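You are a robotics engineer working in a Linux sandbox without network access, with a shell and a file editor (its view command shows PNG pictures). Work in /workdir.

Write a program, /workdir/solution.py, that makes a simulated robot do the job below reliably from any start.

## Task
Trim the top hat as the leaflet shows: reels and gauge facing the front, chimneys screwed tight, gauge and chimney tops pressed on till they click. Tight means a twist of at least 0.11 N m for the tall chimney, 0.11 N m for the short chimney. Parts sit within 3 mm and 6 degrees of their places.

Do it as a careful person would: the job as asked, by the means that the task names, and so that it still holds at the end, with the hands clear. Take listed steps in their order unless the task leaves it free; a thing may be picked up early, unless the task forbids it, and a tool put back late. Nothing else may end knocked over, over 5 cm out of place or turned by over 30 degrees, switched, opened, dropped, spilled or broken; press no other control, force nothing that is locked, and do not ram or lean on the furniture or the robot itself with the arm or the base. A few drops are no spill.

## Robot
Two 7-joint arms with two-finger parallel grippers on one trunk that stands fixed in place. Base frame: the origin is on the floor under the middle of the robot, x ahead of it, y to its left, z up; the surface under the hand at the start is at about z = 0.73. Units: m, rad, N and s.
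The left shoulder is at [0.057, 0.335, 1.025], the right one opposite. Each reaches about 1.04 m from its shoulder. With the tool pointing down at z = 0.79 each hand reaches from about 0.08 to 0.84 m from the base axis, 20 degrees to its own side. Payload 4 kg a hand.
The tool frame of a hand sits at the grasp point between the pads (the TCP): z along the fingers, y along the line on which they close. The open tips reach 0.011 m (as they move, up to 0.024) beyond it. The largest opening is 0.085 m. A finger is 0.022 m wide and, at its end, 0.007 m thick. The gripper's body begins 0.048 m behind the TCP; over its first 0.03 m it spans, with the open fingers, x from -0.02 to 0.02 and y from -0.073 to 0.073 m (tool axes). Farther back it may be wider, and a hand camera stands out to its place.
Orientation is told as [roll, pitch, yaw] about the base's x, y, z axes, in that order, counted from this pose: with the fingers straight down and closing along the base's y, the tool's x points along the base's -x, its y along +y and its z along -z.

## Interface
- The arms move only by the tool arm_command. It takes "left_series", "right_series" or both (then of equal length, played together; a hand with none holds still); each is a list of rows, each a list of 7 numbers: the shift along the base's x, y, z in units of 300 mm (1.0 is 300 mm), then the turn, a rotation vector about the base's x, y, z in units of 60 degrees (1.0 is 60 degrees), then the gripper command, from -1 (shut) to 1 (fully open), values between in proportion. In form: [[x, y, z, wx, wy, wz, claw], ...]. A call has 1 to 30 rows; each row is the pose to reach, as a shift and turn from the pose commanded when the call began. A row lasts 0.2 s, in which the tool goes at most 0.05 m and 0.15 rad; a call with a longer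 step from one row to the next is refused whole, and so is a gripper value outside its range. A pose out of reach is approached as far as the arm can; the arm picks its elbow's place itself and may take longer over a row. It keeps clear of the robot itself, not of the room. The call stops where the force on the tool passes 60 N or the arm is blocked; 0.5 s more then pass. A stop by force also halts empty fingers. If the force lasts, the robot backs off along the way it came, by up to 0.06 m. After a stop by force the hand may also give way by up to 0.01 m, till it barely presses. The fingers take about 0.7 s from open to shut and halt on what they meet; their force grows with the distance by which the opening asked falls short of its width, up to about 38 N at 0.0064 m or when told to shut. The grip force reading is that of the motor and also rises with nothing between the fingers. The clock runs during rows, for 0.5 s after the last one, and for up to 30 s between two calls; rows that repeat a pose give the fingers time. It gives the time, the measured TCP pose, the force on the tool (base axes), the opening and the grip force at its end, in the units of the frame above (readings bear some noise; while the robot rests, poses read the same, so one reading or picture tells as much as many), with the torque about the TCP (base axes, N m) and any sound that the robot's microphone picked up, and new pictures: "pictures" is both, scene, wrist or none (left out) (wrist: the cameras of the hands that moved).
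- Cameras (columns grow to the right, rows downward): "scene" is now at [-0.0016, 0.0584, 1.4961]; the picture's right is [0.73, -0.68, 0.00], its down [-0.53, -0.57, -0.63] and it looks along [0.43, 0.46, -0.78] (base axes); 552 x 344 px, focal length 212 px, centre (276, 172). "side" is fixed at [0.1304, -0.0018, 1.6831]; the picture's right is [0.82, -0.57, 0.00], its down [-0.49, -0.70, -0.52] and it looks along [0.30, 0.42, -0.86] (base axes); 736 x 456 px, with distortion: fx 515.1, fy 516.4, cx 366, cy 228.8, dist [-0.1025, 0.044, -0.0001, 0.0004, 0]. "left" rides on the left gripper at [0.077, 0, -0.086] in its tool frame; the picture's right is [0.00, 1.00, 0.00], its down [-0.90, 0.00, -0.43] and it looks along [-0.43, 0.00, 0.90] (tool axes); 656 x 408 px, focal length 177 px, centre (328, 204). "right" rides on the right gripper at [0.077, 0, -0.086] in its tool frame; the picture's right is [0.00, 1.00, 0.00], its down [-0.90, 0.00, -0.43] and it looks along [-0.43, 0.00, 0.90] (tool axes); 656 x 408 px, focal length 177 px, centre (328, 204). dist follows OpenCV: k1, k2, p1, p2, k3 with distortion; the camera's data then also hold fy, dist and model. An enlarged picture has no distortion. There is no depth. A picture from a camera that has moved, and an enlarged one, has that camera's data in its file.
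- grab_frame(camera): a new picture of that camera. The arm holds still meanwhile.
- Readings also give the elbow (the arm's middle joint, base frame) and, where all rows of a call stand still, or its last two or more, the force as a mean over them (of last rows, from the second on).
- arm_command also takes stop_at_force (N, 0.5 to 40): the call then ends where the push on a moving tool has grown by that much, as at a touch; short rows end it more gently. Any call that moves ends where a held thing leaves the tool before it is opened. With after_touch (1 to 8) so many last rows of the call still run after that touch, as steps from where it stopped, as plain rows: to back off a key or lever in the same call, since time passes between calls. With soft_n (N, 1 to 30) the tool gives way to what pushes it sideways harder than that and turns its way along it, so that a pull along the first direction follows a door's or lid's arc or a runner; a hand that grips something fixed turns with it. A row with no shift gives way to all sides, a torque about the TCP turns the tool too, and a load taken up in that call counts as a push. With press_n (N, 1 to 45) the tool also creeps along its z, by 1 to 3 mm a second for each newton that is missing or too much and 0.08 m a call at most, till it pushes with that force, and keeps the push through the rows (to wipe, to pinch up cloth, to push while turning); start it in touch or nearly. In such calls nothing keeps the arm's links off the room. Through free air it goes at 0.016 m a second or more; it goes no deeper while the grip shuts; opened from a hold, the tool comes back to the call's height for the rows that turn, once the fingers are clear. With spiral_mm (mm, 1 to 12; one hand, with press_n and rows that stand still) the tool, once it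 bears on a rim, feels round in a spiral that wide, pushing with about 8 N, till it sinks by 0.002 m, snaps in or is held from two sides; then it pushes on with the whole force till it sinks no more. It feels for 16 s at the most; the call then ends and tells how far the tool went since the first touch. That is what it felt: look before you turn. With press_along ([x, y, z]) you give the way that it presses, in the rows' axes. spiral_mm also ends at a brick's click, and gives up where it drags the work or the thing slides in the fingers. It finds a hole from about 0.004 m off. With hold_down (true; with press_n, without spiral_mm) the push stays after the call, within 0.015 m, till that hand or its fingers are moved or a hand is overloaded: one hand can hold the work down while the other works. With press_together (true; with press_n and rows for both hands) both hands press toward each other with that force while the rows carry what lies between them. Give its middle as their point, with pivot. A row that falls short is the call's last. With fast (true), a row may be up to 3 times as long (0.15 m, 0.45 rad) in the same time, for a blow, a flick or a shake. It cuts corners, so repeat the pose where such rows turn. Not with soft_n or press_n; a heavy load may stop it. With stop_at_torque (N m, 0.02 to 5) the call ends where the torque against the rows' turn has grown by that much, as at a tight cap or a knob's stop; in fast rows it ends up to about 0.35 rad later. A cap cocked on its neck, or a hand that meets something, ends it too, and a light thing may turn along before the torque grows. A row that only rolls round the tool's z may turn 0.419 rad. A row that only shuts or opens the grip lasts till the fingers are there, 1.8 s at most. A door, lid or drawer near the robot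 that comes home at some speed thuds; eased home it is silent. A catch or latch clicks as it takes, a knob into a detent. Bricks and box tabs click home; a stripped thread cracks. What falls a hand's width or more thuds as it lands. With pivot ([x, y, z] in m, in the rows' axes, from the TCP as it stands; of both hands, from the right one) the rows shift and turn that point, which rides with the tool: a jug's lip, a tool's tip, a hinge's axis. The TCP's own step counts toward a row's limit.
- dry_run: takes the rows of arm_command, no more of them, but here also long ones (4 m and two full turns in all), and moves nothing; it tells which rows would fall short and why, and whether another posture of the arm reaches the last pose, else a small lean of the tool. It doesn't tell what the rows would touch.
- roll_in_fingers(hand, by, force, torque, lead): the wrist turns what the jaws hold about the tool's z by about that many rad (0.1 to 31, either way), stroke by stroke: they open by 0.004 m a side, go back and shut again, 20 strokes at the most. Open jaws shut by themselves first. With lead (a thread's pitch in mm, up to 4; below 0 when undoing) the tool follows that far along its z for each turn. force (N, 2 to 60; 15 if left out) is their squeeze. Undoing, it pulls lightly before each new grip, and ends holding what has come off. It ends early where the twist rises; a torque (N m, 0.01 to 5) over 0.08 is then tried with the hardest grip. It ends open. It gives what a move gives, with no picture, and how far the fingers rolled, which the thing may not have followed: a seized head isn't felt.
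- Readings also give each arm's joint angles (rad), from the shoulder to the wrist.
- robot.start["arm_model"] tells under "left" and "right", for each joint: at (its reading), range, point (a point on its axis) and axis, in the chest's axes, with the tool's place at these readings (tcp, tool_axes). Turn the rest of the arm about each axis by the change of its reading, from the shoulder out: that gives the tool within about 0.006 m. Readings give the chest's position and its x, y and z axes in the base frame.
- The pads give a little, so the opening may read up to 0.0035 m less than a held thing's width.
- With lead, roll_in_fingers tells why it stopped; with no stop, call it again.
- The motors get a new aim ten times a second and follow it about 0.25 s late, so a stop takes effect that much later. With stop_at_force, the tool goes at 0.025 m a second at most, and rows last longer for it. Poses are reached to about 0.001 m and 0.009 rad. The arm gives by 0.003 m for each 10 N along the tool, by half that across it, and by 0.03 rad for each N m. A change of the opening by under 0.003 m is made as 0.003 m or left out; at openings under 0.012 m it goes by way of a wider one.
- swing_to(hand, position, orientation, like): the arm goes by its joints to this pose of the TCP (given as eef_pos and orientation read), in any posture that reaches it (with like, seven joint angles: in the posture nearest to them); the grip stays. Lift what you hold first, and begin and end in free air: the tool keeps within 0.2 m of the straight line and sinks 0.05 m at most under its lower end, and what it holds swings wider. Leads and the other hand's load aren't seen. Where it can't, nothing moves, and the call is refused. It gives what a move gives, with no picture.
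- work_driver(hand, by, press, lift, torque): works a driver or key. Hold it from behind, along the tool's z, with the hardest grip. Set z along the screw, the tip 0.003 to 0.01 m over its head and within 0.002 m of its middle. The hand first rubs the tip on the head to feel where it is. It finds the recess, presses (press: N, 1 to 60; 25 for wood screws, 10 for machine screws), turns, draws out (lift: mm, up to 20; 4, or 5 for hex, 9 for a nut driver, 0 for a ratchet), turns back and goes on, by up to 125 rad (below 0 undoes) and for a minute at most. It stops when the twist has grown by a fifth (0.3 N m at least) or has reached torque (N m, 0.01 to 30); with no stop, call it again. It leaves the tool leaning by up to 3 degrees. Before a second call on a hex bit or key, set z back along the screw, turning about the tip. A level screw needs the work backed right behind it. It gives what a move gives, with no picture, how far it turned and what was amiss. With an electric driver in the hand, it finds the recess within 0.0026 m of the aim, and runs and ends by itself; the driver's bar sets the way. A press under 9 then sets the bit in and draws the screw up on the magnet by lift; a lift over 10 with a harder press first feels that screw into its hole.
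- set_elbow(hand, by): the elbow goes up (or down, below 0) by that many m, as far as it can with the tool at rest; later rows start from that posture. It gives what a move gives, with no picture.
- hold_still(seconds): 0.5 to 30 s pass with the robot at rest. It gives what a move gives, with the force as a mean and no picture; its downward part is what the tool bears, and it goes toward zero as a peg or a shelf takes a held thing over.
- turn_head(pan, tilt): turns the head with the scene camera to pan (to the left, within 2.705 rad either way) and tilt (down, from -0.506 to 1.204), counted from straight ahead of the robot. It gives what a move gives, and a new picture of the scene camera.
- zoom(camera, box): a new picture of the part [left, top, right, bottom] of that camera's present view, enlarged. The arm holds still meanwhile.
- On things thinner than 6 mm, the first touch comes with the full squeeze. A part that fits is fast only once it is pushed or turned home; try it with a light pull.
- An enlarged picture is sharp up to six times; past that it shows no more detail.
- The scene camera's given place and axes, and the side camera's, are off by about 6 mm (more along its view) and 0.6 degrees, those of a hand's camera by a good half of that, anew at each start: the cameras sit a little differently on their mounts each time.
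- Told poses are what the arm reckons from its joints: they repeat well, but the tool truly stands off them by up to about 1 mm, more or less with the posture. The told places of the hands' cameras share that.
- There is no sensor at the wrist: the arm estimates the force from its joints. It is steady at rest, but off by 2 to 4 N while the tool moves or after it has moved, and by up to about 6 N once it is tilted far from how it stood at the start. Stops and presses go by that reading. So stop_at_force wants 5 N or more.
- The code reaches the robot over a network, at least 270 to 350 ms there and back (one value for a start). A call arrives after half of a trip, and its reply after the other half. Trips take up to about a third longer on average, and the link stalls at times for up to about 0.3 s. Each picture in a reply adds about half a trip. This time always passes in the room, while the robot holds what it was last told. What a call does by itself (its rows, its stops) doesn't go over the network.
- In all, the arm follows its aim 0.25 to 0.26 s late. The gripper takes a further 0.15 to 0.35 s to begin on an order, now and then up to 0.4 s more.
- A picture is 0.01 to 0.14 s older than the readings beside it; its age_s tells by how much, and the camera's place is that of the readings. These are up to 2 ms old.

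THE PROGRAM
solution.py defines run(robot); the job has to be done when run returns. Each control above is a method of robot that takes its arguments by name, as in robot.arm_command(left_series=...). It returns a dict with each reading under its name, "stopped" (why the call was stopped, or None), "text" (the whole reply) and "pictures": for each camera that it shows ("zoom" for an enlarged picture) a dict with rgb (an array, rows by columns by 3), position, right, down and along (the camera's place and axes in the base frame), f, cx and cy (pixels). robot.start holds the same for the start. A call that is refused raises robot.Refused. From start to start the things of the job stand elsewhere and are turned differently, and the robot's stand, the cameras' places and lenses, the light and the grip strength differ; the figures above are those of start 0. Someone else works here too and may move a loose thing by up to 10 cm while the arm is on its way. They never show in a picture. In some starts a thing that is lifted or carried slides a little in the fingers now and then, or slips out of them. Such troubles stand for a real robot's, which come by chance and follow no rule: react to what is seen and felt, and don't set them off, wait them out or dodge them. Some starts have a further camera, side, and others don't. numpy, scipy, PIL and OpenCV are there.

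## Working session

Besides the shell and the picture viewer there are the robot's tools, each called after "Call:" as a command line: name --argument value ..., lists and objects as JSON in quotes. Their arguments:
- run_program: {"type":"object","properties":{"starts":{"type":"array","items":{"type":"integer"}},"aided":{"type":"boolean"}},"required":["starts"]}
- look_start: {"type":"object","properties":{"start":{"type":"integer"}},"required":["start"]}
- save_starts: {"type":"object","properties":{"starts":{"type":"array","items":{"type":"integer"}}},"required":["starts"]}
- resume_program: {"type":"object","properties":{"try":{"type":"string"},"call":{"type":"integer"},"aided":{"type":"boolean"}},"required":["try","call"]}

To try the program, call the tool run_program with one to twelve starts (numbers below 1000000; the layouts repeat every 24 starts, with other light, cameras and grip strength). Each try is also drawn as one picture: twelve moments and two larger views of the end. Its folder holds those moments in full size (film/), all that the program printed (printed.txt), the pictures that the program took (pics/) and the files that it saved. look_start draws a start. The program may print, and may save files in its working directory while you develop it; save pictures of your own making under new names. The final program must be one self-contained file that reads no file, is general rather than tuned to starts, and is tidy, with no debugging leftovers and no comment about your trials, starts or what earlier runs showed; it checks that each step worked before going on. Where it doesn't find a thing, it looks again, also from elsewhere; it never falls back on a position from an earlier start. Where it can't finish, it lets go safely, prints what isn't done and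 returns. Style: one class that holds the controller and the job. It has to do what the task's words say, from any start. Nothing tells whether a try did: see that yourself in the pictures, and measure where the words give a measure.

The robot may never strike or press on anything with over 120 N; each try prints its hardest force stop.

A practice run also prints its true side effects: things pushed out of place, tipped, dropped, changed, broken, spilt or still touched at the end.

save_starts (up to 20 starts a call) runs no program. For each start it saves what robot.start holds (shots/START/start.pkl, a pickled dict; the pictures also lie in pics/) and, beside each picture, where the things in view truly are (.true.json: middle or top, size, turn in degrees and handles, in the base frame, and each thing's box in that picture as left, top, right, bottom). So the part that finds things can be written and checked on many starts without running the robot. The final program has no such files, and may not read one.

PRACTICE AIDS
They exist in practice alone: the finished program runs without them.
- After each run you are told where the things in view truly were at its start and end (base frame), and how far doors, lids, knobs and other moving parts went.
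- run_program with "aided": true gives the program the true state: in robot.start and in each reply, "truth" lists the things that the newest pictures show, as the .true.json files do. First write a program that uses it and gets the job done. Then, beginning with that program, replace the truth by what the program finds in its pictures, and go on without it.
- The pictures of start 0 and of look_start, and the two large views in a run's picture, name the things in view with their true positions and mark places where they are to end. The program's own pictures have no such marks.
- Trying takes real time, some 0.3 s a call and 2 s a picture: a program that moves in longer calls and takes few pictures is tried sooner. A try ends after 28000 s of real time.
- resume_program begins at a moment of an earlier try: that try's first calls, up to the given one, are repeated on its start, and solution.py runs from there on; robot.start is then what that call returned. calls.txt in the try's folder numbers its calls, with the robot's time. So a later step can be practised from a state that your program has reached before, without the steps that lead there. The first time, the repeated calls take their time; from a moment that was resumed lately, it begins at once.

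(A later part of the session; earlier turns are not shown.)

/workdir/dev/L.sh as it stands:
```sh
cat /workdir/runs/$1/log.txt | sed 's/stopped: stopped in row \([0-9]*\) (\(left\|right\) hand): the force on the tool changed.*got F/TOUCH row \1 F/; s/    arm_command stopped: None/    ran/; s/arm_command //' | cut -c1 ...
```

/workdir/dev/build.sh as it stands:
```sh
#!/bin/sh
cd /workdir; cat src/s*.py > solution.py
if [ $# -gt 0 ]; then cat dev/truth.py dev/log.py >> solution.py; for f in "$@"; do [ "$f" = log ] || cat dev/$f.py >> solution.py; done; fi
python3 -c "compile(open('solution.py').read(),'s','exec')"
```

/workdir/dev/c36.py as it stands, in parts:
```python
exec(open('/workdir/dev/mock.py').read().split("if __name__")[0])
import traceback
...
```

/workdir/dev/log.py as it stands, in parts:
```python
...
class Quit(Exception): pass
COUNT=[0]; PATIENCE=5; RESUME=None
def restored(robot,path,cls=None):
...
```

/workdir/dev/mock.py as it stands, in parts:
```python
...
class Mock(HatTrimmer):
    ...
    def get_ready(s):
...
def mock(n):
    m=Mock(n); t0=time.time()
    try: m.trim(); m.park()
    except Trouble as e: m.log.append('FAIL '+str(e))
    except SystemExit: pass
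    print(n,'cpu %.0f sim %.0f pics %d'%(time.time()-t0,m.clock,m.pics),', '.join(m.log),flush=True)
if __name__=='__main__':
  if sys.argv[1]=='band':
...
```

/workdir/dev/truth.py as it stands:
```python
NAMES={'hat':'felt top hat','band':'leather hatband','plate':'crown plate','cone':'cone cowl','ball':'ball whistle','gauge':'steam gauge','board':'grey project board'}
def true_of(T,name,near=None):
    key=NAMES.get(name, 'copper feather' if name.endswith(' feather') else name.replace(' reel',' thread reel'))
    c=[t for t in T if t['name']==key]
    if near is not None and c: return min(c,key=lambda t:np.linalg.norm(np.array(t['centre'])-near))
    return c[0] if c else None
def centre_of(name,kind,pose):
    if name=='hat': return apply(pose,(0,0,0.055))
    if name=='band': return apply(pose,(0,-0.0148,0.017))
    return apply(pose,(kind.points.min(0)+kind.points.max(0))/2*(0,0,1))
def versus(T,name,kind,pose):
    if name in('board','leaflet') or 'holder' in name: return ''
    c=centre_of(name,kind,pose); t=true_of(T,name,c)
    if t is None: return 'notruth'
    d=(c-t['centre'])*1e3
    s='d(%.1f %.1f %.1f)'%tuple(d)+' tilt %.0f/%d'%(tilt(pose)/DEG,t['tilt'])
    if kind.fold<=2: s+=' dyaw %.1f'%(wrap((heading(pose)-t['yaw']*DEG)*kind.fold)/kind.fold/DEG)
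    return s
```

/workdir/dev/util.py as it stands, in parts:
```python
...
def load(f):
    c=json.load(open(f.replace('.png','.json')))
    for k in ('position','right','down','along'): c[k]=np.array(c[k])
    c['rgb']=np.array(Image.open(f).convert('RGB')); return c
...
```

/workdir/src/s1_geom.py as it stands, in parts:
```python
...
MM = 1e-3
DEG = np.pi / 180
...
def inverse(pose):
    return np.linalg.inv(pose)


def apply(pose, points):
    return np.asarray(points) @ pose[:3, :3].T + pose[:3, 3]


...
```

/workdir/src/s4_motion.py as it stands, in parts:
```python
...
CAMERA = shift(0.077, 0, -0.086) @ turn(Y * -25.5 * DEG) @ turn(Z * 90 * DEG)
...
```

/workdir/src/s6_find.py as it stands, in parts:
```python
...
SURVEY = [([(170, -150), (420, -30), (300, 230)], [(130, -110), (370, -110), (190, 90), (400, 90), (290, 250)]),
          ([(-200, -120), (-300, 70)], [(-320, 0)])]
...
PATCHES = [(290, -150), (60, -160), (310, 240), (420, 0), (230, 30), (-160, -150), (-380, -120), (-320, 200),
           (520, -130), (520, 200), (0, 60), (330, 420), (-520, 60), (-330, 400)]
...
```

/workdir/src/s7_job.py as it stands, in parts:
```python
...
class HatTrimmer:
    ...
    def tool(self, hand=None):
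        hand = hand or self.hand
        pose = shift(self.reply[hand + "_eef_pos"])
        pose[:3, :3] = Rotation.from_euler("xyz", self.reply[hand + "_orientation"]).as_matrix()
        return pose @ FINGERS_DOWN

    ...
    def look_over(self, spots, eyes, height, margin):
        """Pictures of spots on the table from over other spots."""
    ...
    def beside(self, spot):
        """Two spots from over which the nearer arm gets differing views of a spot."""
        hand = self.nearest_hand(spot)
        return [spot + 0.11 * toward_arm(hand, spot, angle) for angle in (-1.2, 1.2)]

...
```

```bash
cd /workdir; cat > dev/c37.py <<'E'
exec(open('/workdir/dev/mock.py').read().split("if __name__")[0])
for n in map(int,sys.argv[1:]):
    m=Mock(n); m.get_ready(); B=m.things['board'].pose; out=[]
    for k in list(m.things):
        if k not in('hat','board','leaflet'): del m.things[k]
    def picture(p,margin):
        C=m.tool()@CAMERA; q=apply(inverse(C),p); out.append('%s%.0f/%.0f'%(m.hand[0],np.linalg.norm(q)*100,np.arctan2(q[1],q[2])/DEG)); return 1
    m.picture=picture
    ob=lambda M:apply(B,np.array([(x,y,0) for x,y in M])*MM)
    t0=time.time()
    for eyes,spots in SURVEY: m.look_over(ob(spots),ob(eyes),0.3,0.14); out.append('|')
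    for P,spot in zip(PATCHES,ob(PATCHES)): out.append(str(P).replace(' ','')); m.look_over([spot],m.beside(spot),0.3,0.14)
    out.append('\n  close')
    for P,spot in zip(PATCHES,ob(PATCHES)[:8]): out.append(str(P).replace(' ','')); m.look_over([spot],m.beside(spot),0.24,0.08)
    print(n,'%.0fs'%(time.time()-t0),*out,m.log)
E
export OMP_NUM_THREADS=1; echo 0 11 4 3 | xargs -P 4 -n 1 python3 dev/c37.py 2>&1 | tail -20
```

```text
0 2s l29/-35 l35/3 l37/-42 l44/-11 l41/-20 l30/8 l39/-37 l31/-18 l42/-45 l34/-18 l33/6 l29/-30 | l33/-32 l29/-23 | (290,-150) l31/-17 l31/-21 (60,-160) l31/-20 l31/-26 (310,240) l31/-21 l31/-28 (420,0) l31/-21 l31/-21 (230,30) l31/-23 l31/-21 (-160,-150) l31/-24 l31/-19 (-380,-120) l31/-20 l31/-23 (-320,200) l31/-17 l31/-24 (520,-130) l31/-21 l31/-23 (520,200) l31/-20 l31/-20 (0,60) l31/-24 l31/-26 (330,420) l33/-24 l31/-17 (-520,60) l31/-8 l31/-26 (-330,400) l31/1 l37/-25 
  close (290,-150) l28/-27 l26/-1 (60,-160) l28/-23 l26/-7 (310,240) l30/-31 l30/-32 (420,0) l26/-26 l26/-19 (230,30) l26/-24 l26/-14 (-160,-150) l26/-25 l26/-13 (-380,-120) l26/-25 l30/-31 (-320,200) l26/-23 l30/-32 []
4 3s r29/-27 r35/-31 r37/4 r44/2 r41/-40 r30/-4 r39/-36 r31/-2 r42/-24 r34/-10 r33/5 r29/-30 | l33/-26 l32/1 | (290,-150) l31/-21 l31/-12 (60,-160) l31/-22 l31/-17 (310,240) r31/-25 r31/-20 (420,0) r31/-20 r31/-23 (230,30) r31/-19 r31/-23 (-160,-150) l31/-25 l31/-17 (-380,-120) l31/-11 l31/-6 (-320,200) l37/10 l39/-10 (520,-130) r31/-14 r31/-25 (520,200) r31/-22 r31/-28 (0,60) r31/-17 r31/-11 (330,420) r31/-21 r31/-20 (-520,60) l42/-6 l42/-7 (-330,400) l55/-13 l55/-8 
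  close (290,-150) l28/-30 l29/-30 (60,-160) l26/-25 l30/-28 (310,240) r26/-25 r28/-28 (420,0) r26/-27 r26/-21 (230,30) r28/-28 r26/-32 (-160,-150) l28/-28 l30/-30 (-380,-120) l32/-33 l32/-35 (-320,200) l32/6 l35/-15 []
3 3s r29/-17 r35/2 r37/-42 r44/-28 r41/-40 r30/-4 r39/-36 r31/-2 r42/-24 r34/-31 r33/3 r29/-27 | l33/-16 l31/-7 | (290,-150) r31/-9 r31/-24 (60,-160) r31/-17 r31/-21 (310,240) r31/-16 r31/-27 (420,0) r31/-19 r31/-25 (230,30) r31/-14 r31/-24 (-160,-150) l31/-23 l31/-15 (-380,-120) l31/-13 l31/-15 (-320,200) l35/9 l35/7 (520,-130) r31/-10 r31/-27 (520,200) r31/-11 r31/-25 (0,60) r31/-17 r31/-24 (330,420) r31/-17 r31/-23 (-520,60) l37/-8 l37/-5 (-330,400) l52/-7 l52/-5 
  close (290,-150) r26/-7 r26/-24 (60,-160) r28/-25 r28/-32 (310,240) r30/-32 r26/-27 (420,0) r26/-19 r26/-18 (230,30) r28/-24 r29/-33 (-160,-150) l26/-27 l30/-31 (-380,-120) l28/-27 l30/-29 (-320,200) l32/-10 l32/-4 []
11 3s l29/-41 l35/1 l37/-24 l44/7 l41/8 l30/-29 l39/6 l31/-27 l42/-3 l34/4 l33/-29 l29/-26 | l33/-29 l29/-12 | (290,-150) l31/-27 l31/-10 (60,-160) l31/-26 l31/-15 (310,240) l31/-26 l31/-5 (420,0) l31/-27 l31/-8 (230,30) l31/-23 l31/-6 (-160,-150) l31/-21 l31/-18 (-380,-120) l31/-23 l31/-26 (-320,200) l31/-12 l31/-21 (520,-130) l31/-22 l31/-17 (520,200) l31/-24 l31/-20 (0,60) l31/-22 l31/-20 (330,420) l32/-21 l31/-25 (-520,60) l31/-6 l31/-16 (-330,400) l31/6 l31/-5 
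  close (290,-150) l26/-7 l26/-3 (60,-160) l28/-28 l26/-2 (310,240) l31/-36 l26/-25 (420,0) l26/-27 l26/-12 (230,30) l26/-32 l26/-8 (-160,-150) l26/-27 l26/-20 (-380,-120) l26/-30 l26/-27 (-320,200) l26/-28 l30/-31 []
```

```bash
cd /workdir; sed -i 's/PATIENCE=5/PATIENCE=7/' dev/log.py; dev/build.sh log
```

```text
(no output)
```

Call:
run_program --starts '[27,32,35,30]' --aided true

```text
start 27: the program ran to its end; ended at 1055 s after 343 calls; force stops 0; side effects: none; picture: runs/039_start27/film.png
truly, at the start (base frame, m): felt top hat middle [0.73, -0.027, 0.794], turned -135.0 degrees; leather hatband middle [1.027, 0.182, 0.756], turned 24.0 degrees; red thread reel middle [0.45, -0.128, 0.757], turned -135.0 degrees; yellow thread reel middle [0.536, -0.043, 0.757], turned -135.0 degrees; green thread reel middle [0.411, -0.173, 0.757], turned -135.0 degrees; blue thread reel middle [0.493, -0.085, 0.757], turned -135.0 degrees; purple thread reel middle [0.475, -0.181, 0.757], turned -104.0 degrees; copper feather middle [0.637, -0.295, 0.8], turned -135.0 degrees; copper feather middle [0.594, -0.337, 0.8], turned -135.0 degrees; crown plate middle [0.433, -0.338, 0.748], turned 168.0 degrees; tall chimney middle [0.541, -0.298, 0.773], turned -135.0 degrees; cone cowl middle [0.693, -0.451, 0.742], turned -76.0 degrees; short chimney middle [0.496, -0.252, 0.762], turned -135.0 degrees; ball whistle middle [0.373, -0.256, 0.752], turned -35.0 degrees; steam gauge middle [0.687, -0.239, 0.769], turned -135.0 degrees; grey project board middle [0.73, -0.027, 0.746], turned -135.0 degrees
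truly, at the end (base frame, m): felt top hat middle [0.729, -0.028, 0.794], turned -136.0 degrees; leather hatband middle [0.719, -0.016, 0.76], turned -136.0 degrees; red thread reel middle [0.745, 0.086, 0.764], turned -128.0 degrees; yellow thread reel middle [0.694, 0.082, 0.764], turned -148.0 degrees; green thread reel middle [0.651, 0.055, 0.764], turned -93.0 degrees; blue thread reel middle [0.624, 0.012, 0.764], turned -73.0 degrees; purple thread reel middle [0.618, -0.038, 0.764], turned -23.0 degrees; copper feather middle [0.637, -0.295, 0.8], turned -135.0 degrees; copper feather middle [0.594, -0.337, 0.8], turned -135.0 degrees; crown plate middle [0.726, -0.027, 0.851], turned -138.0 degrees; tall chimney middle [0.541, -0.298, 0.773], turned -135.0 degrees; cone cowl middle [0.693, -0.451, 0.742], turned -76.0 degrees; short chimney middle [0.496, -0.252, 0.762], turned -135.0 degrees; ball whistle middle [0.373, -0.256, 0.752], turned -35.0 degrees; steam gauge middle [0.687, -0.239, 0.769], turned -135.0 degrees
Stopped: no way to bring the plate to its place.
Not done: plate, short chimney, tall chimney, cone, ball, gauge, right feather, left feather.
real 1913 s, sim 1055 s, pictures 147

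start 32: the program ran to its end; ended at 1118 s after 536 calls; force stops 0; side effects: none; picture: runs/039_start32/film.png
truly, at the start (base frame, m): felt top hat middle [0.742, 0.035, 0.794], turned -135.0 degrees; leather hatband middle [0.915, 0.296, 0.756], turned 13.0 degrees; red thread reel middle [0.463, -0.067, 0.757], turned -135.0 degrees; yellow thread reel middle [0.548, 0.018, 0.757], turned -135.0 degrees; green thread reel middle [0.424, -0.113, 0.757], turned -135.0 degrees; blue thread reel middle [0.506, -0.025, 0.757], turned -135.0 degrees; purple thread reel middle [0.481, -0.134, 0.757], turned -135.0 degrees; copper feather middle [0.65, -0.233, 0.8], turned -135.0 degrees; copper feather middle [0.608, -0.276, 0.8], turned -135.0 degrees; crown plate middle [0.371, -0.179, 0.748], turned -140.0 degrees; tall chimney middle [0.555, -0.237, 0.773], turned -135.0 degrees; cone cowl middle [0.6, 0.145, 0.742], turned 59.0 degrees; short chimney middle [0.495, -0.192, 0.752], turned -16.0 degrees; ball whistle middle [0.455, 0.018, 0.743], turned -167.0 degrees; steam gauge middle [0.7, -0.177, 0.769], turned -135.0 degrees; grey project board middle [0.742, 0.035, 0.746], turned -135.0 degrees
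truly, at the end (base frame, m): felt top hat middle [0.744, 0.032, 0.794], turned -112.0 degrees; leather hatband middle [0.729, 0.039, 0.76], turned -113.0 degrees; red thread reel middle [0.712, 0.142, 0.764], turned -114.0 degrees; yellow thread reel middle [0.667, 0.118, 0.764], turned -123.0 degrees; green thread reel middle [0.638, 0.076, 0.764], turned -68.0 degrees; blue thread reel middle [0.63, 0.026, 0.764], turned -51.0 degrees; purple thread reel middle [0.644, -0.022, 0.764], turned -23.0 degrees; copper feather middle [0.769, -0.064, 0.809], turned -164.0 degrees; copper feather middle [0.608, -0.276, 0.8], turned -79.0 degrees; crown plate middle [0.741, 0.034, 0.84], turned -112.0 degrees; tall chimney middle [0.771, 0.057, 0.868], turned -40.0 degrees; cone cowl middle [0.771, 0.057, 0.904], turned 81.0 degrees; short chimney middle [0.746, -0.006, 0.857], turned 88.0 degrees; ball whistle middle [0.746, -0.006, 0.883], turned -116.0 degrees; steam gauge middle [0.721, 0.042, 0.864], turned -112.0 degrees
Stopped: the left feather isn't where it was.
Not done: left feather.
real 2729 s, sim 1118 s, pictures 149

start 35: the program ran to its end; ended at 829 s after 332 calls; force stops 0; side effects: none; picture: runs/039_start35/film.png
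truly, at the start (base frame, m): felt top hat middle [0.39, 0.605, 0.794], turned -89.0 degrees; leather hatband middle [0.397, 0.965, 0.756], turned -41.0 degrees; red thread reel middle [0.269, 0.334, 0.757], turned -89.0 degrees; yellow thread reel middle [0.267, 0.454, 0.757], turned -89.0 degrees; green thread reel middle [0.274, 0.274, 0.757], turned -89.0 degrees; blue thread reel middle [0.268, 0.394, 0.757], turned -89.0 degrees; purple thread reel middle [0.329, 0.299, 0.757], turned -89.0 degrees; copper feather middle [0.518, 0.352, 0.8], turned -89.0 degrees; copper feather middle [0.519, 0.292, 0.8], turned -89.0 degrees; crown plate middle [0.419, 0.38, 0.748], turned -89.0 degrees; tall chimney middle [0.454, 0.281, 0.773], turned -89.0 degrees; cone cowl middle [0.348, 0.212, 0.751], turned 71.0 degrees; short chimney middle [0.404, 0.27, 0.752], turned 117.0 degrees; ball whistle middle [0.669, 0.298, 0.743], turned -79.0 degrees; steam gauge middle [0.494, 0.404, 0.746], turned -115.0 degrees; grey project board middle [0.39, 0.605, 0.746], turned -89.0 degrees
truly, at the end (base frame, m): felt top hat middle [0.395, 0.606, 0.794], turned -92.0 degrees; leather hatband middle [0.379, 0.606, 0.76], turned -94.0 degrees; red thread reel middle [0.33, 0.698, 0.764], turned 21.0 degrees; yellow thread reel middle [0.296, 0.661, 0.764], turned -13.0 degrees; green thread reel middle [0.281, 0.612, 0.764], turned 72.0 degrees; blue thread reel middle [0.289, 0.562, 0.764], turned -35.0 degrees; purple thread reel middle [0.318, 0.521, 0.764], turned 16.0 degrees; copper feather middle [0.518, 0.351, 0.8], turned -89.0 degrees; copper feather middle [0.519, 0.291, 0.8], turned -89.0 degrees; crown plate middle [0.391, 0.607, 0.84], turned -93.0 degrees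; tall chimney middle [0.412, 0.639, 0.868], turned -71.0 degrees; cone cowl middle [0.412, 0.639, 0.904], turned 176.0 degrees; short chimney middle [0.41, 0.571, 0.857], turned -44.0 degrees; ball whistle middle [0.41, 0.571, 0.883], turned -21.0 degrees; steam gauge middle [0.494, 0.403, 0.746], turned -115.0 degrees; grey project board middle [0.39, 0.605, 0.746], turned -89.0 degrees
Stopped: no way to bring the gauge to its place.
Not done: gauge, right feather, left feather.
real 2054 s, sim 829 s, pictures 92

start 30: the program ran to its end; ended at 938 s after 389 calls; force stops 0; side effects: th yellow on the floor; picture: runs/039_start30/film.png
truly, at the start (base frame, m): felt top hat middle [0.45, 0.5, 0.794], turned -90.0 degrees; leather hatband middle [0.431, 0.821, 0.756], turned -156.0 degrees; red thread reel middle [0.325, 0.23, 0.757], turned -90.0 degrees; yellow thread reel middle [0.325, 0.35, 0.757], turned -90.0 degrees; green thread reel middle [0.33, 0.17, 0.757], turned -90.0 degrees; blue thread reel middle [0.325, 0.29, 0.757], turned -90.0 degrees; purple thread reel middle [0.385, 0.195, 0.757], turned -90.0 degrees; copper feather middle [0.575, 0.245, 0.8], turned -90.0 degrees; copper feather middle [0.575, 0.185, 0.8], turned -90.0 degrees; crown plate middle [0.476, 0.275, 0.748], turned -90.0 degrees; tall chimney middle [0.51, 0.175, 0.773], turned -90.0 degrees; cone cowl middle [0.265, 0.148, 0.744], turned -86.0 degrees; short chimney middle [0.445, 0.175, 0.762], turned -90.0 degrees; ball whistle middle [0.261, 0.235, 0.743], turned 4.0 degrees; steam gauge middle [0.57, 0.32, 0.769], turned -90.0 degrees; grey project board middle [0.45, 0.5, 0.746], turned -90.0 degrees
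truly, at the end (base frame, m): felt top hat middle [0.45, 0.5, 0.794], turned -90.0 degrees; leather hatband middle [0.435, 0.501, 0.76], turned -89.0 degrees; red thread reel middle [0.379, 0.589, 0.764], turned -51.0 degrees; yellow thread reel middle [0.638, 0.677, 0.018], turned -72.0 degrees; green thread reel middle [0.33, 0.17, 0.757], turned -90.0 degrees; blue thread reel middle [0.325, 0.29, 0.757], turned -90.0 degrees; purple thread reel middle [0.385, 0.195, 0.757], turned -90.0 degrees; copper feather middle [0.575, 0.245, 0.8], turned -90.0 degrees; copper feather middle [0.575, 0.185, 0.8], turned -90.0 degrees; crown plate middle [0.476, 0.275, 0.748], turned -90.0 degrees; tall chimney middle [0.51, 0.175, 0.773], turned -90.0 degrees; cone cowl middle [0.265, 0.148, 0.744], turned -86.0 degrees; short chimney middle [0.445, 0.175, 0.762], turned -90.0 degrees; ball whistle middle [0.261, 0.235, 0.743], turned 4.0 degrees; steam gauge middle [0.57, 0.32, 0.769], turned -90.0 degrees; grey project board middle [0.45, 0.5, 0.746], turned -90.0 degrees
truly, parts that move: light switch rocker turns from -7 (shut) to 7 (open) degrees: 7 at the start, 7 to 7 on the way, 7 at the end
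Stopped: no way to bring the yellow reel to its place.
Not done: yellow reel, green reel, blue reel, purple reel, plate, short chimney, tall chimney, cone, ball, gauge, right feather, left feather.
real 1571 s, sim 938 s, pictures 196
```

```bash
cd /workdir; sh dev/L.sh 039_start30 190 | cut -c1-190 | head -75
```

```text
[1|8] swing right [-1.84  0.48 -1.84  1.67  0.46  1.61  0.04] psi 43
[2|17] swing left [-1.84  0.48 -1.85  1.67  0.46  1.61  0.04] psi 44
[4|21] hat d(1.0 -4.9 0.1) tilt 0/0 dyaw 1.9
[10|33] calibrated left ['left'] [-4.1 -1.   3.1] [-0.28 -0.09 -0.06] d(-0.3 0.1 0.1) tilt 0/0 dyaw -0.1
[12|36] card v5 0.98 [ 14. 181.] 1.8
[13|41] swing left [-1.85  0.48 -1.85  1.67  0.46  1.6   0.04] psi 43
[29|58] round 6 17 left [ 130. -110.] ['band', 'red reel', 'yellow reel', 'green reel', 'blue reel']
[34|97] close 18 19 left [254. 125.] ['band', 'cone', 'gauge', 'left feather', 'gauge holder']
[38|114] close 20 21 left [178. 119.] ['band', 'cone', 'gauge']
[42|151] round 22 23 left [-320.    0.] ['band', 'cone']
[46|164] close 24 25 left [-373. -141.] ['cone']
[50|174] close 26 27 left [-341. -141.] ['cone']
[54|184] close 28 29 left [-417.   77.] ['cone']
[58|195] round 30 31 left [ 290. -150.] ['cone']
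[58|195]   ok plae 0.79 rigr 0.57 shoy 0.60 blul 0.58 redl 0.71 taly 0.69 purl 0.60 grel 0.72 yell 0.63 ball 0.72 lefr 0.57 gaue 0.66 band 0.72 cone 0.68 missing []
[58|195] BRING band
[58|195] PLAN band left lean 20/20 w 56.7 (stop) 0.8s
[60|203]   locate v32 band True 0.73 0.73 moved [ 2.2 -0.4  0. ] 0.1 err d(0.3 0.1 0.0) tilt 0/0 dyaw 0.4
[63|211]   grip 56.6
[67|221]   locate v33 band True 0.74 0.74 moved [ 0.4 -0.5  0. ] 0.1 err d(0.5 0.2 0.1) tilt 0/0 dyaw 0.0
[67|221]   dragged band d(0.5 0.2 0.1) tilt 0/0 dyaw 0.0 to goal [-0.4  0.1 -0.2]
[67|221] BRING band
[67|221] PLAN band left lean 20/20 w 56.7  0.1s
[69|226]   locate v34 band True 0.74 0.74 moved [-0.5 -1.4  0. ] 0.1 err d(0.0 -1.1 0.1) tilt 0/0 dyaw -0.1
[72|234]   grip 56.6
[73|234]   ref v35  true-est tool [-0.1 -0.3  0. ] tilt 0/0
[76|240]   inhand v36 SLID [-2.6  5.5 -2.8] true-est tool [ 0.4 -1.9  0.8] tilt 3/2
[77|240]   locate v37 hat True 0.66 0.66 moved [-1.3 -0.4  0. ] 0.7 err d(-1.6 -0.4 0.1) tilt 0/0 dyaw 0.6
[79|249]   put: above goal [ 0.1 -0.2 -0.3]
[82|252]   locate v38 hat True 0.65 0.65 moved [0.5 1.3 0. ] 0.0 err d(-1.0 1.0 0.1) tilt 0/0 dyaw 0.6
[82|252]   seating v38 band True 0.72 0.73 0.55 TRUE in hat [  0 -15  21] foot 4 yaw 1 tilt 0
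[82|252] BRING red reel
[82|252] PLAN red reel left lean 0/0 w 27.5  0.7s
[84|258]   locate v39 red reel True 0.68 0.68 moved [0.  0.5 0. ] 0.0 err d(-0.1 0.9 0.1) tilt 0/0
[87|264]   grip 28.1
[88|264]   ref v40  true-est tool [ 0.9 -0.2  0.1] tilt 0/0
[91|270]   inhand v41  true-est tool [ 0.5 -0.2 -0.3] tilt 0/0
[92|270]   locate v42 band True 0.61 0.61 0.60 moved [ 0.7 -0.   0. ] 0.0 err d(0.3 0.6 0.1) tilt 0/0 dyaw 0.1
[94|276]   put: above goal [0.1 0.4 0.6]
[97|280]   locate v43 band True 0.77 0.75 0.00 moved [-0.2 -0.4  0. ] 0.0 err d(0.2 -0.8 0.1) tilt 0/0 dyaw 0.1
[97|280]   seating v43 red reel True 0.74 0.74 0.60 TRUE in hat [-89 -71  25] foot 7 yaw 39 tilt 0
[97|280] BRING yellow reel
[97|280] PLAN yellow reel left lean 15/15 w 27.5  0.6s
[99|286]   locate v44 yellow reel True 0.84 0.84 moved [0.5 0.2 0. ] 0.0 err d(-0.2 0.4 0.1) tilt 0/0
[102|291]   grip 27.7
[103|291]   ref v45  true-est tool [-0.1  0.1  0.1] tilt 0/0
[105|297]     stopped: stopped in row 12 (left hand): the held thing left the tool; the commanded pose is now the measured one F [ 0.2 -0.1  0.2] ['heard: thud']
[105|297] TROUBLE the yellow reel slipped out of the fingers
[105|297] BRING yellow reel
[106|299]     ran F [ 1.3 -0.9  0.5] ['heard: thud']
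[111|306] round 46 48 left [  -2. -123.] ['yellow reel']
[126|322] round 49 60 left [ 130. -110.] ['yellow reel']
[130|336] round 61 62 left [-320.    0.] ['yellow reel']
[134|345] round 63 64 left [ 290. -150.] ['yellow reel']
[139|363] close 65 66 left [ 206. -268.] ['yellow reel']
[144|378] round 67 68 left [  60. -160.] ['yellow reel']
[148|386] round 69 70 left [310. 240.] ['yellow reel']
[152|393] round 71 72 left [420.   0.] ['yellow reel']
[156|402] round 73 74 left [230.  30.] ['yellow reel']
[161|415] round 75 76 left [-160. -150.] ['yellow reel']
[165|423] round 77 78 left [-380. -120.] ['yellow reel']
[169|430] round 79 80 left [-320.  200.] ['yellow reel']
[173|440] round 81 82 left [ 520. -130.] ['yellow reel']
[177|448] close 83 84 left [612. -46.] ['yellow reel']
[181|457] close 85 86 left [ 649. -118.] ['yellow reel']
[185|466] round 87 88 left [520. 200.] ['yellow reel']
[189|475] close 89 90 left [614. 280.] ['yellow reel']
[193|485] round 91 92 left [ 0. 60.] ['yellow reel']
[197|494] round 93 94 left [330. 420.] ['yellow reel']
[201|506] round 95 96 left [-520.   60.] ['yellow reel']
[205|515] round 97 98 left [-330.  400.] ['yellow reel']
[205|515]   ok missing ['yellow reel']
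[205|515] TROUBLE the yellow reel is nowhere to be seen
[205|515] BRING yellow reel
[211|529] round 99 101 left [  -2. -123.] ['yellow reel']
```

```bash
cd /workdir; sed -n 100,108p runs/039_start30/calls.txt | cut -c1-400; python3 - <<'E'
import pickle,numpy as np
for k in (45,46,47,48):
    d=pickle.load(open('runs/039_start30/v%03d.pkl'%k,'rb')); print(k,d['tool'][:3,3].round(3),d['tool'][:3,2].round(2),[(t['centre'],t['tilt']) for t in d['truth'] if 'yellow' in t['name']], d['held'] and d['held']['pose'].round(3).tolist())
E
sh dev/L.sh 039_start30 190 | tail -12;  sh dev/L.sh 039_start27 190 | sed -n '/BRING plate/,$p' | head -60
```

```text
100 287.1 s arm_command
101 289.7 s arm_command
102 291.3 s arm_command
103 291.6 s zoom
104 293.2 s arm_command
105 296.6 s arm_command
106 298.7 s arm_command
107 299.1 s zoom
108 302.1 s arm_command
45 [0.326 0.353 0.768] [-0.13 -0.22 -0.97] [([0.324, 0.351, 0.757], 0)] [[-0.483, -0.837, 0.257, -0.005], [-0.866, 0.501, 0.002, -0.0], [-0.13, -0.222, -0.966, 0.029], [0.0, 0.0, 0.0, 1.0]]
46 [0.314 0.633 0.954] [-0. -0. -1.] [([0.638, 0.677, 0.018], 180)] None
47 [0.185 0.564 0.944] [-0.08 -0.15 -0.98] [([0.638, 0.677, 0.018], 180)] None
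48 [0.424 0.466 0.953] [ 0.  0. -1.] [([0.638, 0.677, 0.018], 180)] None
[380|912] round 191 192 left [520. 200.] ['yellow reel']
[384|920] close 193 194 left [614. 281.] ['yellow reel']
[388|931] round 195 196 left [ 0. 60.] ['yellow reel']
[388|931]   found yellow reel d(8.7 -205.3 725.6) tilt 91/180 0.67
[388|931]   ok missing []
[388|931] TROUBLE no way to bring the yellow reel to its place
[388|931] BRING yellow reel
[388|931] TROUBLE no way to bring the yellow reel to its place
[388|931] BRING yellow reel
[388|931] TROUBLE no way to bring the yellow reel to its place
[388|931] BRING yellow reel
[388|931] TROUBLE no way to bring the yellow reel to its place
[168|382] BRING plate
[168|382] PLAN plate left lean 8/10 w 20.0  0.1s
[170|386]   locate v65 plate True 0.82 0.82 moved [ 1.4  1.2 -0.9] 2.1 err d(-0.7 -0.0 -0.3) tilt 0/0 dyaw 0.2
[173|392]   grip 19.6
[174|392]   ref v66  true-est tool [ 0.9 -0.1 -0.2] tilt 0/0
[177|398]   inhand v67  true-est tool [ 0.8 -0.2 -1.2] tilt 0/0
[178|398]   locate v68 hat True 0.64 0.64 0.73 moved [-0.5  0.4  0. ] 1.1 err d(-0.8 -0.4 0.1) tilt 0/0 dyaw -0.4
[180|405]     TOUCH row 7 F [ 1.6 -0.9  2.2] 
[181|407]     TOUCH row 4 F [ 1.4 -0.8  3.3] 
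[182|408]     TOUCH row 2 F [-2.6 -1.1  3. ] 
[182|408]   put: above goal [ 0.4 -0.2  4.2]
[185|412]   locate v69 hat True 0.66 0.66 0.72 moved [-1.  -0.6  0. ] 0.8 err d(-0.8 0.0 0.1) tilt 0/0 dyaw -0.2
[185|412]   seating v69 plate False 0.33 0.34 0.81 TRUE in hat [  1  -3 112] foot 92 yaw -2 tilt 12
[187|416]   locate v70 hat True 0.64 0.64 0.48 moved [1.2 1.  0. ] 0.3 err d(0.4 1.1 0.1) tilt 0/0 dyaw 0.1
[187|416]   seating v70 plate False 0.25 0.27 0.27 TRUE in hat [  1  -3 112] foot 92 yaw -2 tilt 12
[187|416] TROUBLE the plate isn't on the hat
[187|416] BRING plate
[193|426] round 71 73 left [ 1. -5.] ['plate']
[195|458] swing left [-1.84  0.48 -1.84  1.67  0.45  1.6   0.05] psi 43
[210|472] round 74 85 right [ 130. -110.] ['plate']
[214|500] close 86 87 right [ 211. -246.] ['plate']
[219|517] round 88 89 left [-320.    0.] ['plate']
[224|541] round 90 91 right [ 290. -150.] ['plate']
[228|564] round 92 93 right [  60. -160.] ['plate']
[232|580] round 94 95 right [310. 240.] ['plate']
[236|599] round 96 97 right [420.   0.] ['plate']
[240|618] close 98 99 right [ 432. -201.] ['plate']
[244|636] round 100 101 right [230.  30.] ['plate']
[248|655] close 102 103 right [210. 239.] ['plate']
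[250|667] swing right [-1.85  0.48 -1.85  1.68  0.46  1.6   0.04] psi 43
[254|674] round 104 105 left [-160. -150.] ['plate']
[258|694] close 106 107 left [ -37. -205.] ['plate']
[262|706] close 108 109 left [ -12. -148.] ['plate']
[266|718] round 110 111 left [-380. -120.] ['plate']
[270|743] close 112 113 left [-444.   -8.] ['plate']
[274|764] close 114 115 left [-368. -138.] ['plate']
[278|781] round 116 117 left [-320.  200.] ['plate']
[283|806] round 118 119 right [ 520. -130.] ['plate']
[287|823] close 120 121 right [616.   1.] ['plate']
[292|847] close 122 123 right [ 582. -134.] ['plate']
[296|863] round 124 125 right [520. 200.] ['plate']
[300|881] close 126 127 right [649. 189.] ['plate']
[304|897] close 128 129 right [613. 181.] ['plate']
[309|916] close 130 131 right [657. 221.] ['plate']
[313|931] close 132 133 right [613. 138.] ['plate']
[317|947] close 134 135 right [613. 220.] ['plate']
[321|966] round 136 137 right [ 0. 60.] ['plate']
[325|986] close 138 139 right [  2. -25.] ['plate']
[329|999] close 140 141 right [ 15. 206.] ['plate']
[333|1008] round 142 143 right [330. 420.] ['plate']
[338|1029] round 144 145 left [-520.   60.] ['plate']
[342|1048] round 146 147 left [-330.  400.] ['plate']
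[342|1048]   found plate d(356.2 -162.6 -111.5) tilt 0/12 dyaw -95.4 0.82
[342|1048]   ok missing []
[342|1048] TROUBLE no way to bring the plate to its place
[342|1048] BRING plate
[342|1048] TROUBLE no way to bring the plate to its place
[342|1048] BRING plate
[342|1048] TROUBLE no way to bring the plate to its place
[342|1048] BRING plate
```

```bash
cd /workdir; grep -H "slipped\|SLID " runs/0[23]*/log.txt | cut -c6-130; sh dev/L.sh 039_start32 190 | grep -v "^\[.*ref v\|grip \|PLAN.*reel" | sed -n '1,/BRING red/p;/BRING plate/,$p' | cut -c1-175
```

```text
024_start6/log.txt:[87|215] TROUBLE the band slipped out of the fingers
025_start6/log.txt:[134|283] TROUBLE the band slipped out of the fingers
032_start2/log.txt:[200|374]   inhand v75 SLID [-0.   0.7 -0.8] true-est tool [-2.7  0.   9.7] tilt 1/1
032_start2/log.txt:[218|398]   inhand v80 SLID [ 0.9 -0.   0.8] true-est tool [-2.  -0.3  9.9] tilt 3/1
032_start2/log.txt:[227|410]   inhand v83 SLID [ 0.7 -0.1  2.3] true-est tool [-3.4 -2.7  8.8] tilt 5/3
032_start2/log.txt:[279|485]   inhand v98 SLID [0.5 0.8 0.7] true-est tool [-1.2  0.4  9.6] tilt 4/1
032_start7/log.txt:[63|169]   inhand v28 SLID [-4.7 11.3 -6.2] true-est tool [-0.1 -1.   0.6] tilt 6/6
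032_start7/log.txt:[80|204]   inhand v33 SLID [-1.4  3.8 -2.1] true-est tool [0.6 0.6 1.1] tilt 2/2
032_start7/log.txt:[185|412]   inhand v66 SLID [-10.8   2.   26.5] true-est tool [10.2 -0.5  1.5] tilt 1/27
038_start9/log.txt:[57|154]   inhand v26 SLID [-3.3  5.9 -3.5] true-est tool [ 1.1 -0.7  0.5] tilt 3/3
039_start30/log.txt:[76|240]   inhand v36 SLID [-2.6  5.5 -2.8] true-est tool [ 0.4 -1.9  0.8] tilt 3/2
039_start30/log.txt:[105|297] TROUBLE the yellow reel slipped out of the fingers
039_start32/log.txt:[72|219]   inhand v33 SLID [-1.7  3.1 -1.7] true-est tool [ 0.7  1.2 -1.2] tilt 2/2
039_start35/log.txt:[283|746]   inhand v81 SLID [-2.9  3.8 -7.1] true-est tool [ 3.   0.2 -3.6] tilt 0/7
039_start35/log.txt:[291|757]   inhand v83 SLID [-0.4  0.3 -9.1] true-est tool [ 2.9 -1.  -4.1] tilt 2/9
[5|10] hat d(-3.2 -5.1 0.1) tilt 0/0 dyaw -1.0
[12|25] calibrated left ['left'] [-2.4  3.1  0.9] [-0.22 -0.42 -0.24] d(-0.9 -0.1 0.1) tilt 0/0 dyaw -0.0
[14|28] card v5 0.81 [ -5. 180.] 0.2
[22|50] calibrated right ['left', 'right'] [2.5 1.1 0.5] [-0.18 -0.19 -0.11] d(0.5 0.4 0.1) tilt 0/0 dyaw 0.5
[37|63] round 9 20 right [ 130. -110.] ['band', 'red reel', 'yellow reel', 'green reel', 'blue reel']
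[41|100] close 21 22 right [305. -67.] ['band', 'purple reel', 'short chimney', 'tall chimney', 'gauge']
[45|121] close 23 24 right [177. 120.] ['band', 'tall chimney', 'gauge', 'right feather', 'left feather']
[49|138] close 25 26 right [324.  58.] ['band', 'tall chimney', 'left feather', 'second feather holder']
[54|177] round 27 28 left [-320.    0.] ['band']
[54|177]   found left feather d(1.1 2.0 0.1) tilt 0/0 dyaw 10.6 0.67
[54|177]   ok plae 0.71 cone 0.77 redl 0.75 blul 0.74 grel 0.61 yell 0.63 ball 0.79 purl 0.74 shoy 0.49 gaue 0.74 rigr 0.70 taly 0.78 band 0.54 missing []
[54|177] BRING band
[54|177] PLAN band left lean 30/30 w 3.0 (stop) 0.3s
[56|184]   locate v29 band True 0.53 0.53 moved [0.4 1.5 0. ] 0.2 err d(-1.9 -0.1 0.0) tilt 0/0 dyaw -0.0
[63|198]   locate v30 band True 0.53 0.53 moved [ 1.3 -0.6  0. ] 1.2 err d(-1.7 0.7 0.0) tilt 0/0 dyaw 0.2
[63|198]   dragged band d(-1.7 0.7 0.0) tilt 0/0 dyaw 0.2 to goal [-1.1  0.5  1.3]
[63|198] BRING band
[63|198] PLAN band left lean 20/20 w 56.7  0.0s
[65|203]   locate v31 band True 0.63 0.63 moved [ 1.1 -1.4  0. ] 0.3 err d(-0.6 -0.7 0.0) tilt 0/0 dyaw -0.1
[72|219]   inhand v33 SLID [-1.7  3.1 -1.7] true-est tool [ 0.7  1.2 -1.2] tilt 2/2
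[73|219]   locate v34 hat True 0.44 0.44 moved [0.5 1.3 0. ] 0.1 err d(0.9 1.8 0.1) tilt 0/0 dyaw 0.6
[75|229]   put: above goal [ 0.2 -0.3  0.5]
[78|232]   locate v35 hat True 0.53 0.53 moved [-0.9 -0.3  0. ] 0.0 err d(0.0 1.5 0.1) tilt 0/0 dyaw 0.6
[78|232]   seating v35 band True 0.68 0.68 0.50 TRUE in hat [ -1 -16  21] foot 4 yaw 0 tilt 0
[78|232] BRING red reel
[177|391] BRING plate
[177|391] PLAN plate left lean 10/10 w 20.0  0.1s
[179|394]   locate v65 plate True 0.74 0.75 moved [-2.   2.1  0. ] 0.6 err d(-1.0 0.2 0.6) tilt 0/0 dyaw 0.1
[186|405]   inhand v67  true-est tool [ 0.5 -0.3 -0.5] tilt 0/0
[187|405]   locate v68 hat True 0.80 0.80 0.78 moved [0.2 1.3 0. ] 1.3 err d(-1.7 0.8 0.1) tilt 0/0 dyaw 0.5
[189|412]   put: above goal [0.1 0.2 0.2]
[192|415]   locate v69 hat True 0.64 0.64 0.74 moved [ 0.2 -0.8  0. ] 0.8 err d(-1.5 0.0 0.1) tilt 0/0 dyaw -0.2
[192|415]   seating v69 plate True 0.81 0.81 0.57 TRUE in hat [  0  -6 101] foot 92 yaw 0 tilt 0
[192|415] BRING short chimney
[192|415] PLAN short chimney left lean 2/1 w 27.5 (stop) 1.6s
[194|420]   locate v70 short chimney True 0.68 0.68 moved [-0.9 -0.1 -0.1] 1.5 err d(-1.9 0.9 -0.2) tilt 90/91
[201|432]   inhand v72  true-est tool [ 1.1 -0.6 -0.3] tilt 91/91
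[203|436]   put: above goal [-0.   0.6 -0.9]
[205|439] BRING short chimney
[205|439] PLAN short chimney left lean 31/60 w 27.5  0.1s
[207|441]   locate v73 short chimney True 0.71 0.70 moved [0.1 0.1 0.3] 1.1 err d(0.7 0.8 1.6) tilt 90/91
[215|457]   inhand v75  true-est tool [ 2.  -0.3 -0.1] tilt 2/0
[216|457]   locate v76 hat True 0.77 0.73 0.67 moved [0.9 1.5 0. ] 0.4 err d(-0.6 1.5 0.1) tilt 0/0 dyaw 0.1
[218|463]   put: above goal [-0.5 -0.2  2. ]
[221|466]   locate v77 hat True 0.53 0.53 0.45 moved [-0.2  0.5  0. ] 0.1 err d(0.2 2.0 0.1) tilt 0/0 dyaw 0.0
[221|466]   seating v77 short chimney True 0.73 0.73 0.39 TRUE in hat [ 34  16 122] foot 99 yaw -135 tilt 0
[221|466] SCREW short chimney
[224|475]   locate v78 short chimney True 0.73 0.73 0.58 moved [-1.1 -2.6  0. ] 0.2 err d(-0.8 -0.7 0.4) tilt 0/0
[278|628]   locate v79 plate True 0.69 0.69 0.91 moved [0.3 1.2 0. ] 4.2 err d(-0.8 0.3 0.1) tilt 0/0 dyaw -0.3
[278|628]   twists 0 0.31 0.30 0.04! lean 15 TRUE in hat [ 34  16 118] foot 95 yaw -162 tilt 0 hat -139.0
[278|628] BRING tall chimney
[278|628] PLAN tall chimney left lean 15/15 w 27.5  0.1s
[280|632]   locate v80 tall chimney True 0.81 0.81 moved [-0.6 -0.8  0. ] 0.0 err d(-0.7 0.7 0.1) tilt 0/0
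[287|645]   inhand v82  true-est tool [ 0.3 -0.1  0.4] tilt 0/0
[288|645]   locate v83 hat True 0.63 0.63 0.83 moved [0.6 1.2 0. ] 0.2 err d(-0.1 1.6 0.1) tilt 0/0 dyaw -0.2
[290|651]   put: above goal [-0.3 -0.6  3.5]
[293|655]   locate v84 hat True 0.67 0.67 0.77 moved [-0.4 -0.4  0. ] 0.2 err d(-0.6 0.2 0.1) tilt 0/0 dyaw -0.0
[293|655]   seating v84 tall chimney True 0.49 0.28 0.40 TRUE in hat [-34  17 133] foot 99 yaw 45 tilt 0
[293|655] SCREW tall chimney
[296|660]   locate v85 tall chimney True 0.68 0.68 0.63 moved [-0.1 -1.2  0. ] 0.2 err d(-1.7 -0.5 0.4) tilt 0/0
[346|792]   locate v86 plate True 0.54 0.54 0.78 moved [ 1.4  2.7 -0. ] 3.0 err d(-1.4 1.5 0.1) tilt 0/0 dyaw 0.2
[346|792]   twists 0 0.00! lean 30 TRUE in hat [-35  16 129] foot 95 yaw 73 tilt 0 hat -142.0
[346|792] SLIDE plate
[348|796]   locate v87 plate True 0.54 0.54 0.78 moved [ 0.4 -0.8 -0. ] 0.1 err d(-1.0 0.7 0.1) tilt 0/0 dyaw 0.2
[355|809]   locate v88 plate True 0.54 0.54 0.76 moved [-0.2 -0.1  0. ] 1.3 err d(-1.0 0.0 0.1) tilt 0/0 dyaw -0.4
[355|809]   dragged plate d(-1.0 0.0 0.1) tilt 0/0 dyaw -0.4 to goal [1.  1.  1.3]
[355|809]   hat d(0.5 -0.0 0.1) tilt 0/0 dyaw -0.5
[355|809] BRING cone
[355|809] PLAN cone left lean 15/15 w 34.0  0.1s
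[357|813]   locate v89 cone True 0.76 0.76 moved [ 0.9 -0.3  0. ] 0.0 err d(-0.3 0.5 0.0) tilt 0/0
[364|822]   inhand v91  true-est tool [ 2.4 -0.4 -0.5] tilt 0/0
[365|822]   locate v92 tall chimney True 0.55 0.55 0.49 moved [-2.   0.1  0. ] 0.0 err d(-1.9 0.5 0.6) tilt 0/0
[367|828]   put: above goal [0.4 0.1 0.2]
[370|830]   locate v93 tall chimney True 0.53 0.53 0.49 moved [ 1.5 -0.8  0. ] 0.2 err d(-0.5 -0.3 0.6) tilt 0/0
[370|830]   seating v93 cone True 0.55 0.56 0.46 TRUE in hat [-33  16 166] foot 154 yaw -167 tilt 0
[370|830] PRESS cone
[372|832]   locate v94 cone True 0.60 0.60 0.78 moved [-1.3  0.8  0. ] 0.6 err d(-0.7 0.5 0.1) tilt 0/0
[380|843]     ran F [-1.9 -1.6 13.6] ['heard: snap']
[381|845]   pressed lean 19 True
[381|845] BRING ball
[381|845] PLAN ball left lean 15/15 w 22.0  0.0s
[383|848]   locate v95 ball True 0.67 0.67 moved [0.  1.5 0. ] 0.0 err d(-1.1 0.8 0.2) tilt 0/0
[390|858]   inhand v97  true-est tool [ 1.3 -1.3  0.4] tilt 1/0
[391|858]   locate v98 short chimney True 0.65 0.65 0.48 moved [-1.2 -1.4  0. ] 0.7 err d(-0.5 0.1 0.6) tilt 0/0
[393|864]   put: above goal [-0.1  0.1 -0. ]
[396|866]   locate v99 short chimney True 0.62 0.62 0.50 moved [-0.1  0.4  0. ] 0.1 err d(-0.6 0.5 0.6) tilt 0/0
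[396|866]   seating v99 ball True 0.80 0.80 0.60 TRUE in hat [ 34  17 145] foot 132 yaw -3 tilt 0
[396|866] PRESS ball
[398|869]   locate v100 ball True 0.64 0.64 0.92 moved [-0.2 -0.3  0. ] 0.1 err d(-1.8 0.2 0.3) tilt 0/0
[406|880]     ran F [-2.6  1.9 14.6] ['heard: snap']
[407|882]   pressed lean 19 True
[407|882] BRING gauge
[407|882] PLAN gauge left lean 30/30 w 38.0  0.1s
[409|884]   locate v101 gauge True 0.71 0.71 moved [-1.6 -1.   0. ] 1.0 err d(-1.2 0.6 0.1) tilt 0/0 dyaw 0.0
[416|896]   inhand v103  true-est tool [0.9 0.5 1. ] tilt 0/0
[417|896]   locate v104 plate True 0.60 0.60 0.74 moved [-0.   1.9  0. ] 0.6 err d(-1.5 0.7 0.1) tilt 0/0 dyaw -0.2
[419|902]   put: above goal [ 0.2 -0.1  0.1]
[422|905]   locate v105 plate True 0.68 0.68 0.92 moved [0.2 0.2 0. ] 0.0 err d(-1.3 0.8 0.1) tilt 0/0 dyaw -0.2
[422|905]   seating v105 gauge True 0.72 0.72 0.48 TRUE in hat [ -1 -26 126] foot 96 yaw 0 tilt 0
[422|905] PRESS gauge
[424|908]   locate v106 gauge True 0.63 0.63 0.30 moved [-0. -1.  0.] 0.0 err d(-1.7 -0.8 -0.4) tilt 0/0 dyaw -0.1
[440|928]     ran F [-5.8  0.8 30.6] ['heard: snap']
[441|930]   pressed lean 8 True
[441|930] BRING right feather
[441|930] PLAN right feather right lean 20/20 w 2.4  0.0s
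[443|939] swing left [-1.84  0.48 -1.84  1.67  0.46  1.61  0.04] psi 43
[445|943]   locate v107 right feather True 0.52 0.52 moved [-0.7  0.5  0. ] 1.9 err d(-0.4 0.8 0.1) tilt 0/0 dyaw 1.8
[452|954]   inhand v109  true-est tool [-0.6  0.2 -0.4] tilt 0/0
[453|954]   locate v110 band True 0.31 0.58 0.77 moved [ 3.7 -0.4  0. ] 1.0 err d(-1.4 0.1 0.1) tilt 0/0 dyaw 0.4
[455|959]   put: above goal [-0.8  0.2 -1.3]
[458|962]   locate v111 band True 0.52 0.52 0.71 moved [ 0.1 -0.7  0. ] 0.6 err d(-0.3 -0.5 0.1) tilt 0/0 dyaw 0.9
[458|962]   seating v111 right feather True 0.53 0.43 0.52 TRUE in hat [80 59 70] foot 9 yaw -52 tilt 0
[458|962] BRING left feather
[458|962] PLAN left feather right lean 0/0 w 2.4 (stop) 0.3s
[460|967]   locate v112 left feather True 0.57 0.67 moved [-1.3 -1.9  0. ] 6.0 err d(-0.1 0.1 0.1) tilt 0/0 dyaw 4.6
[460|967] BRING left feather
[460|967] PLAN left feather right lean 0/0 w 2.4 (stop) 0.3s
[462|969]   locate v113 left feather True 0.62 0.62 moved [ 0.4 -0.2  0. ] 0.7 err d(0.2 -0.1 0.1) tilt 0/0 dyaw 3.9
[469|980]   inhand v115  true-est tool [-0.6 -0.5 -0.1] tilt 0/0
[470|980]   locate v116 second feather holder True 0.80 0.80 moved [-1. -2.  0.] 0.0 err 
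[472|987]   put: above goal [-0.   0.4 -0.2]
[474|990] BRING left feather
[474|990] PLAN left feather left lean 40/40 w 2.4  0.1s
[477|999]   locate v117 left feather True 0.45 0.49 moved [-13.3  21.5   0. ] 4.3 err d(-13.2 21.6 0.1) tilt 0/0 dyaw 3.9
[477|999] BRING left feather
[477|999] PLAN left feather left lean 40/40 w 2.4  0.1s
[479|1001]   locate v118 left feather True 0.27 0.63 moved [-15.5  25.1   0. ] 1.9 err d(-28.8 46.6 0.1) tilt 0/0 dyaw 5.8
[479|1001] BRING left feather
[479|1001] PLAN left feather left lean 40/40 w 2.4  0.1s
[481|1003]   locate v119 left feather True 0.06 0.55 moved [-14.   19.4   0. ] 0.1 err d(-42.8 66.0 0.1) tilt 0/0 dyaw 5.7
[481|1003] BRING left feather
[481|1003] PLAN left feather right lean 0/0 w 2.4 (stop) 0.5s
[484|1013]   locate v120 left feather False 0.05 0.09 moved [0. 0. 0.] 0.0 err d(-42.8 66.0 0.1) tilt 0/0 dyaw 5.7
[484|1013] TROUBLE the left feather isn't where it was
[484|1013] BRING left feather
[490|1020] round 121 123 right [299.  45.] ['left feather']
[494|1036] close 124 125 right [193. 167.] ['left feather']
[509|1057] round 126 137 right [ 130. -110.] ['left feather']
[514|1079] round 138 139 left [-320.    0.] ['left feather']
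[518|1092] round 140 141 left [ 290. -150.] ['left feather']
[518|1092]   found left feather d(-295.3 311.2 -9.0) tilt 0/0 dyaw -71.0 0.59
[518|1092]   ok missing []
[518|1092] PLAN left feather left lean 40/40 w 2.4  0.1s
[521|1101]   locate v142 left feather True 0.18 0.59 moved [15.9 19.1  0. ] 2.7 err d(-321.4 287.3 -9.0) tilt 0/0 dyaw -14.3
[521|1101] BRING left feather
[521|1101] PLAN left feather left lean 40/40 w 2.4  0.1s
[523|1103]   locate v143 left feather True 0.17 0.66 moved [11.9 17.4  0. ] 0.8 err d(-309.5 304.8 -9.0) tilt 0/0 dyaw -13.4
[523|1103] BRING left feather
[523|1103] PLAN left feather left lean 40/40 w 2.4  0.1s
[525|1105]   locate v144 left feather True 0.13 0.62 moved [20.  23.8  0. ] 3.0 err d(-289.5 328.6 -9.0) tilt 0/0 dyaw -10.5
[525|1105] BRING left feather
[525|1105] PLAN left feather left lean 40/40 w 2.4  0.1s
[527|1106]   locate v145 left feather True 0.18 0.61 moved [15.9 20.6  0. ] 1.0 err d(-392.6 180.2 -18.0) tilt 0/0 dyaw 21.5
[527|1106] BRING left feather
[527|1106] PLAN left feather left lean 40/40 w 2.4  0.1s
[529|1108]   locate v146 left feather True 0.19 0.60 moved [15.8 22.2  0. ] 1.9 err d(-376.8 202.4 -18.0) tilt 0/0 dyaw 23.5
[529|1108] BRING left feather
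[529|1108] PLAN left feather left lean 40/40 w 2.4  0.1s
[531|1110]   locate v147 left feather True 0.21 0.47 moved [12.3 22.7  0. ] 3.1 err d(-364.5 225.1 -18.0) tilt 0/0 dyaw 26.5
[531|1110] BRING left feather
[531|1110] PLAN left feather left lean 40/40 w 2.4  0.1s
[533|1112]   locate v148 left feather True 0.25 0.52 moved [14.4 23.3  0. ] 2.5 err d(-350.0 248.4 -18.0) tilt 0/0 dyaw 29.1
[533|1112] BRING left feather
[533|1112] PLAN left feather left lean 40/40 w 2.4  0.1s
[535|1114]   locate v149 left feather True 0.26 0.48 moved [11.4 24.1  0. ] 3.1 err d(-338.6 272.4 -18.0) tilt 0/0 dyaw 32.1
[535|1114] TROUBLE the left feather isn't where it was
```

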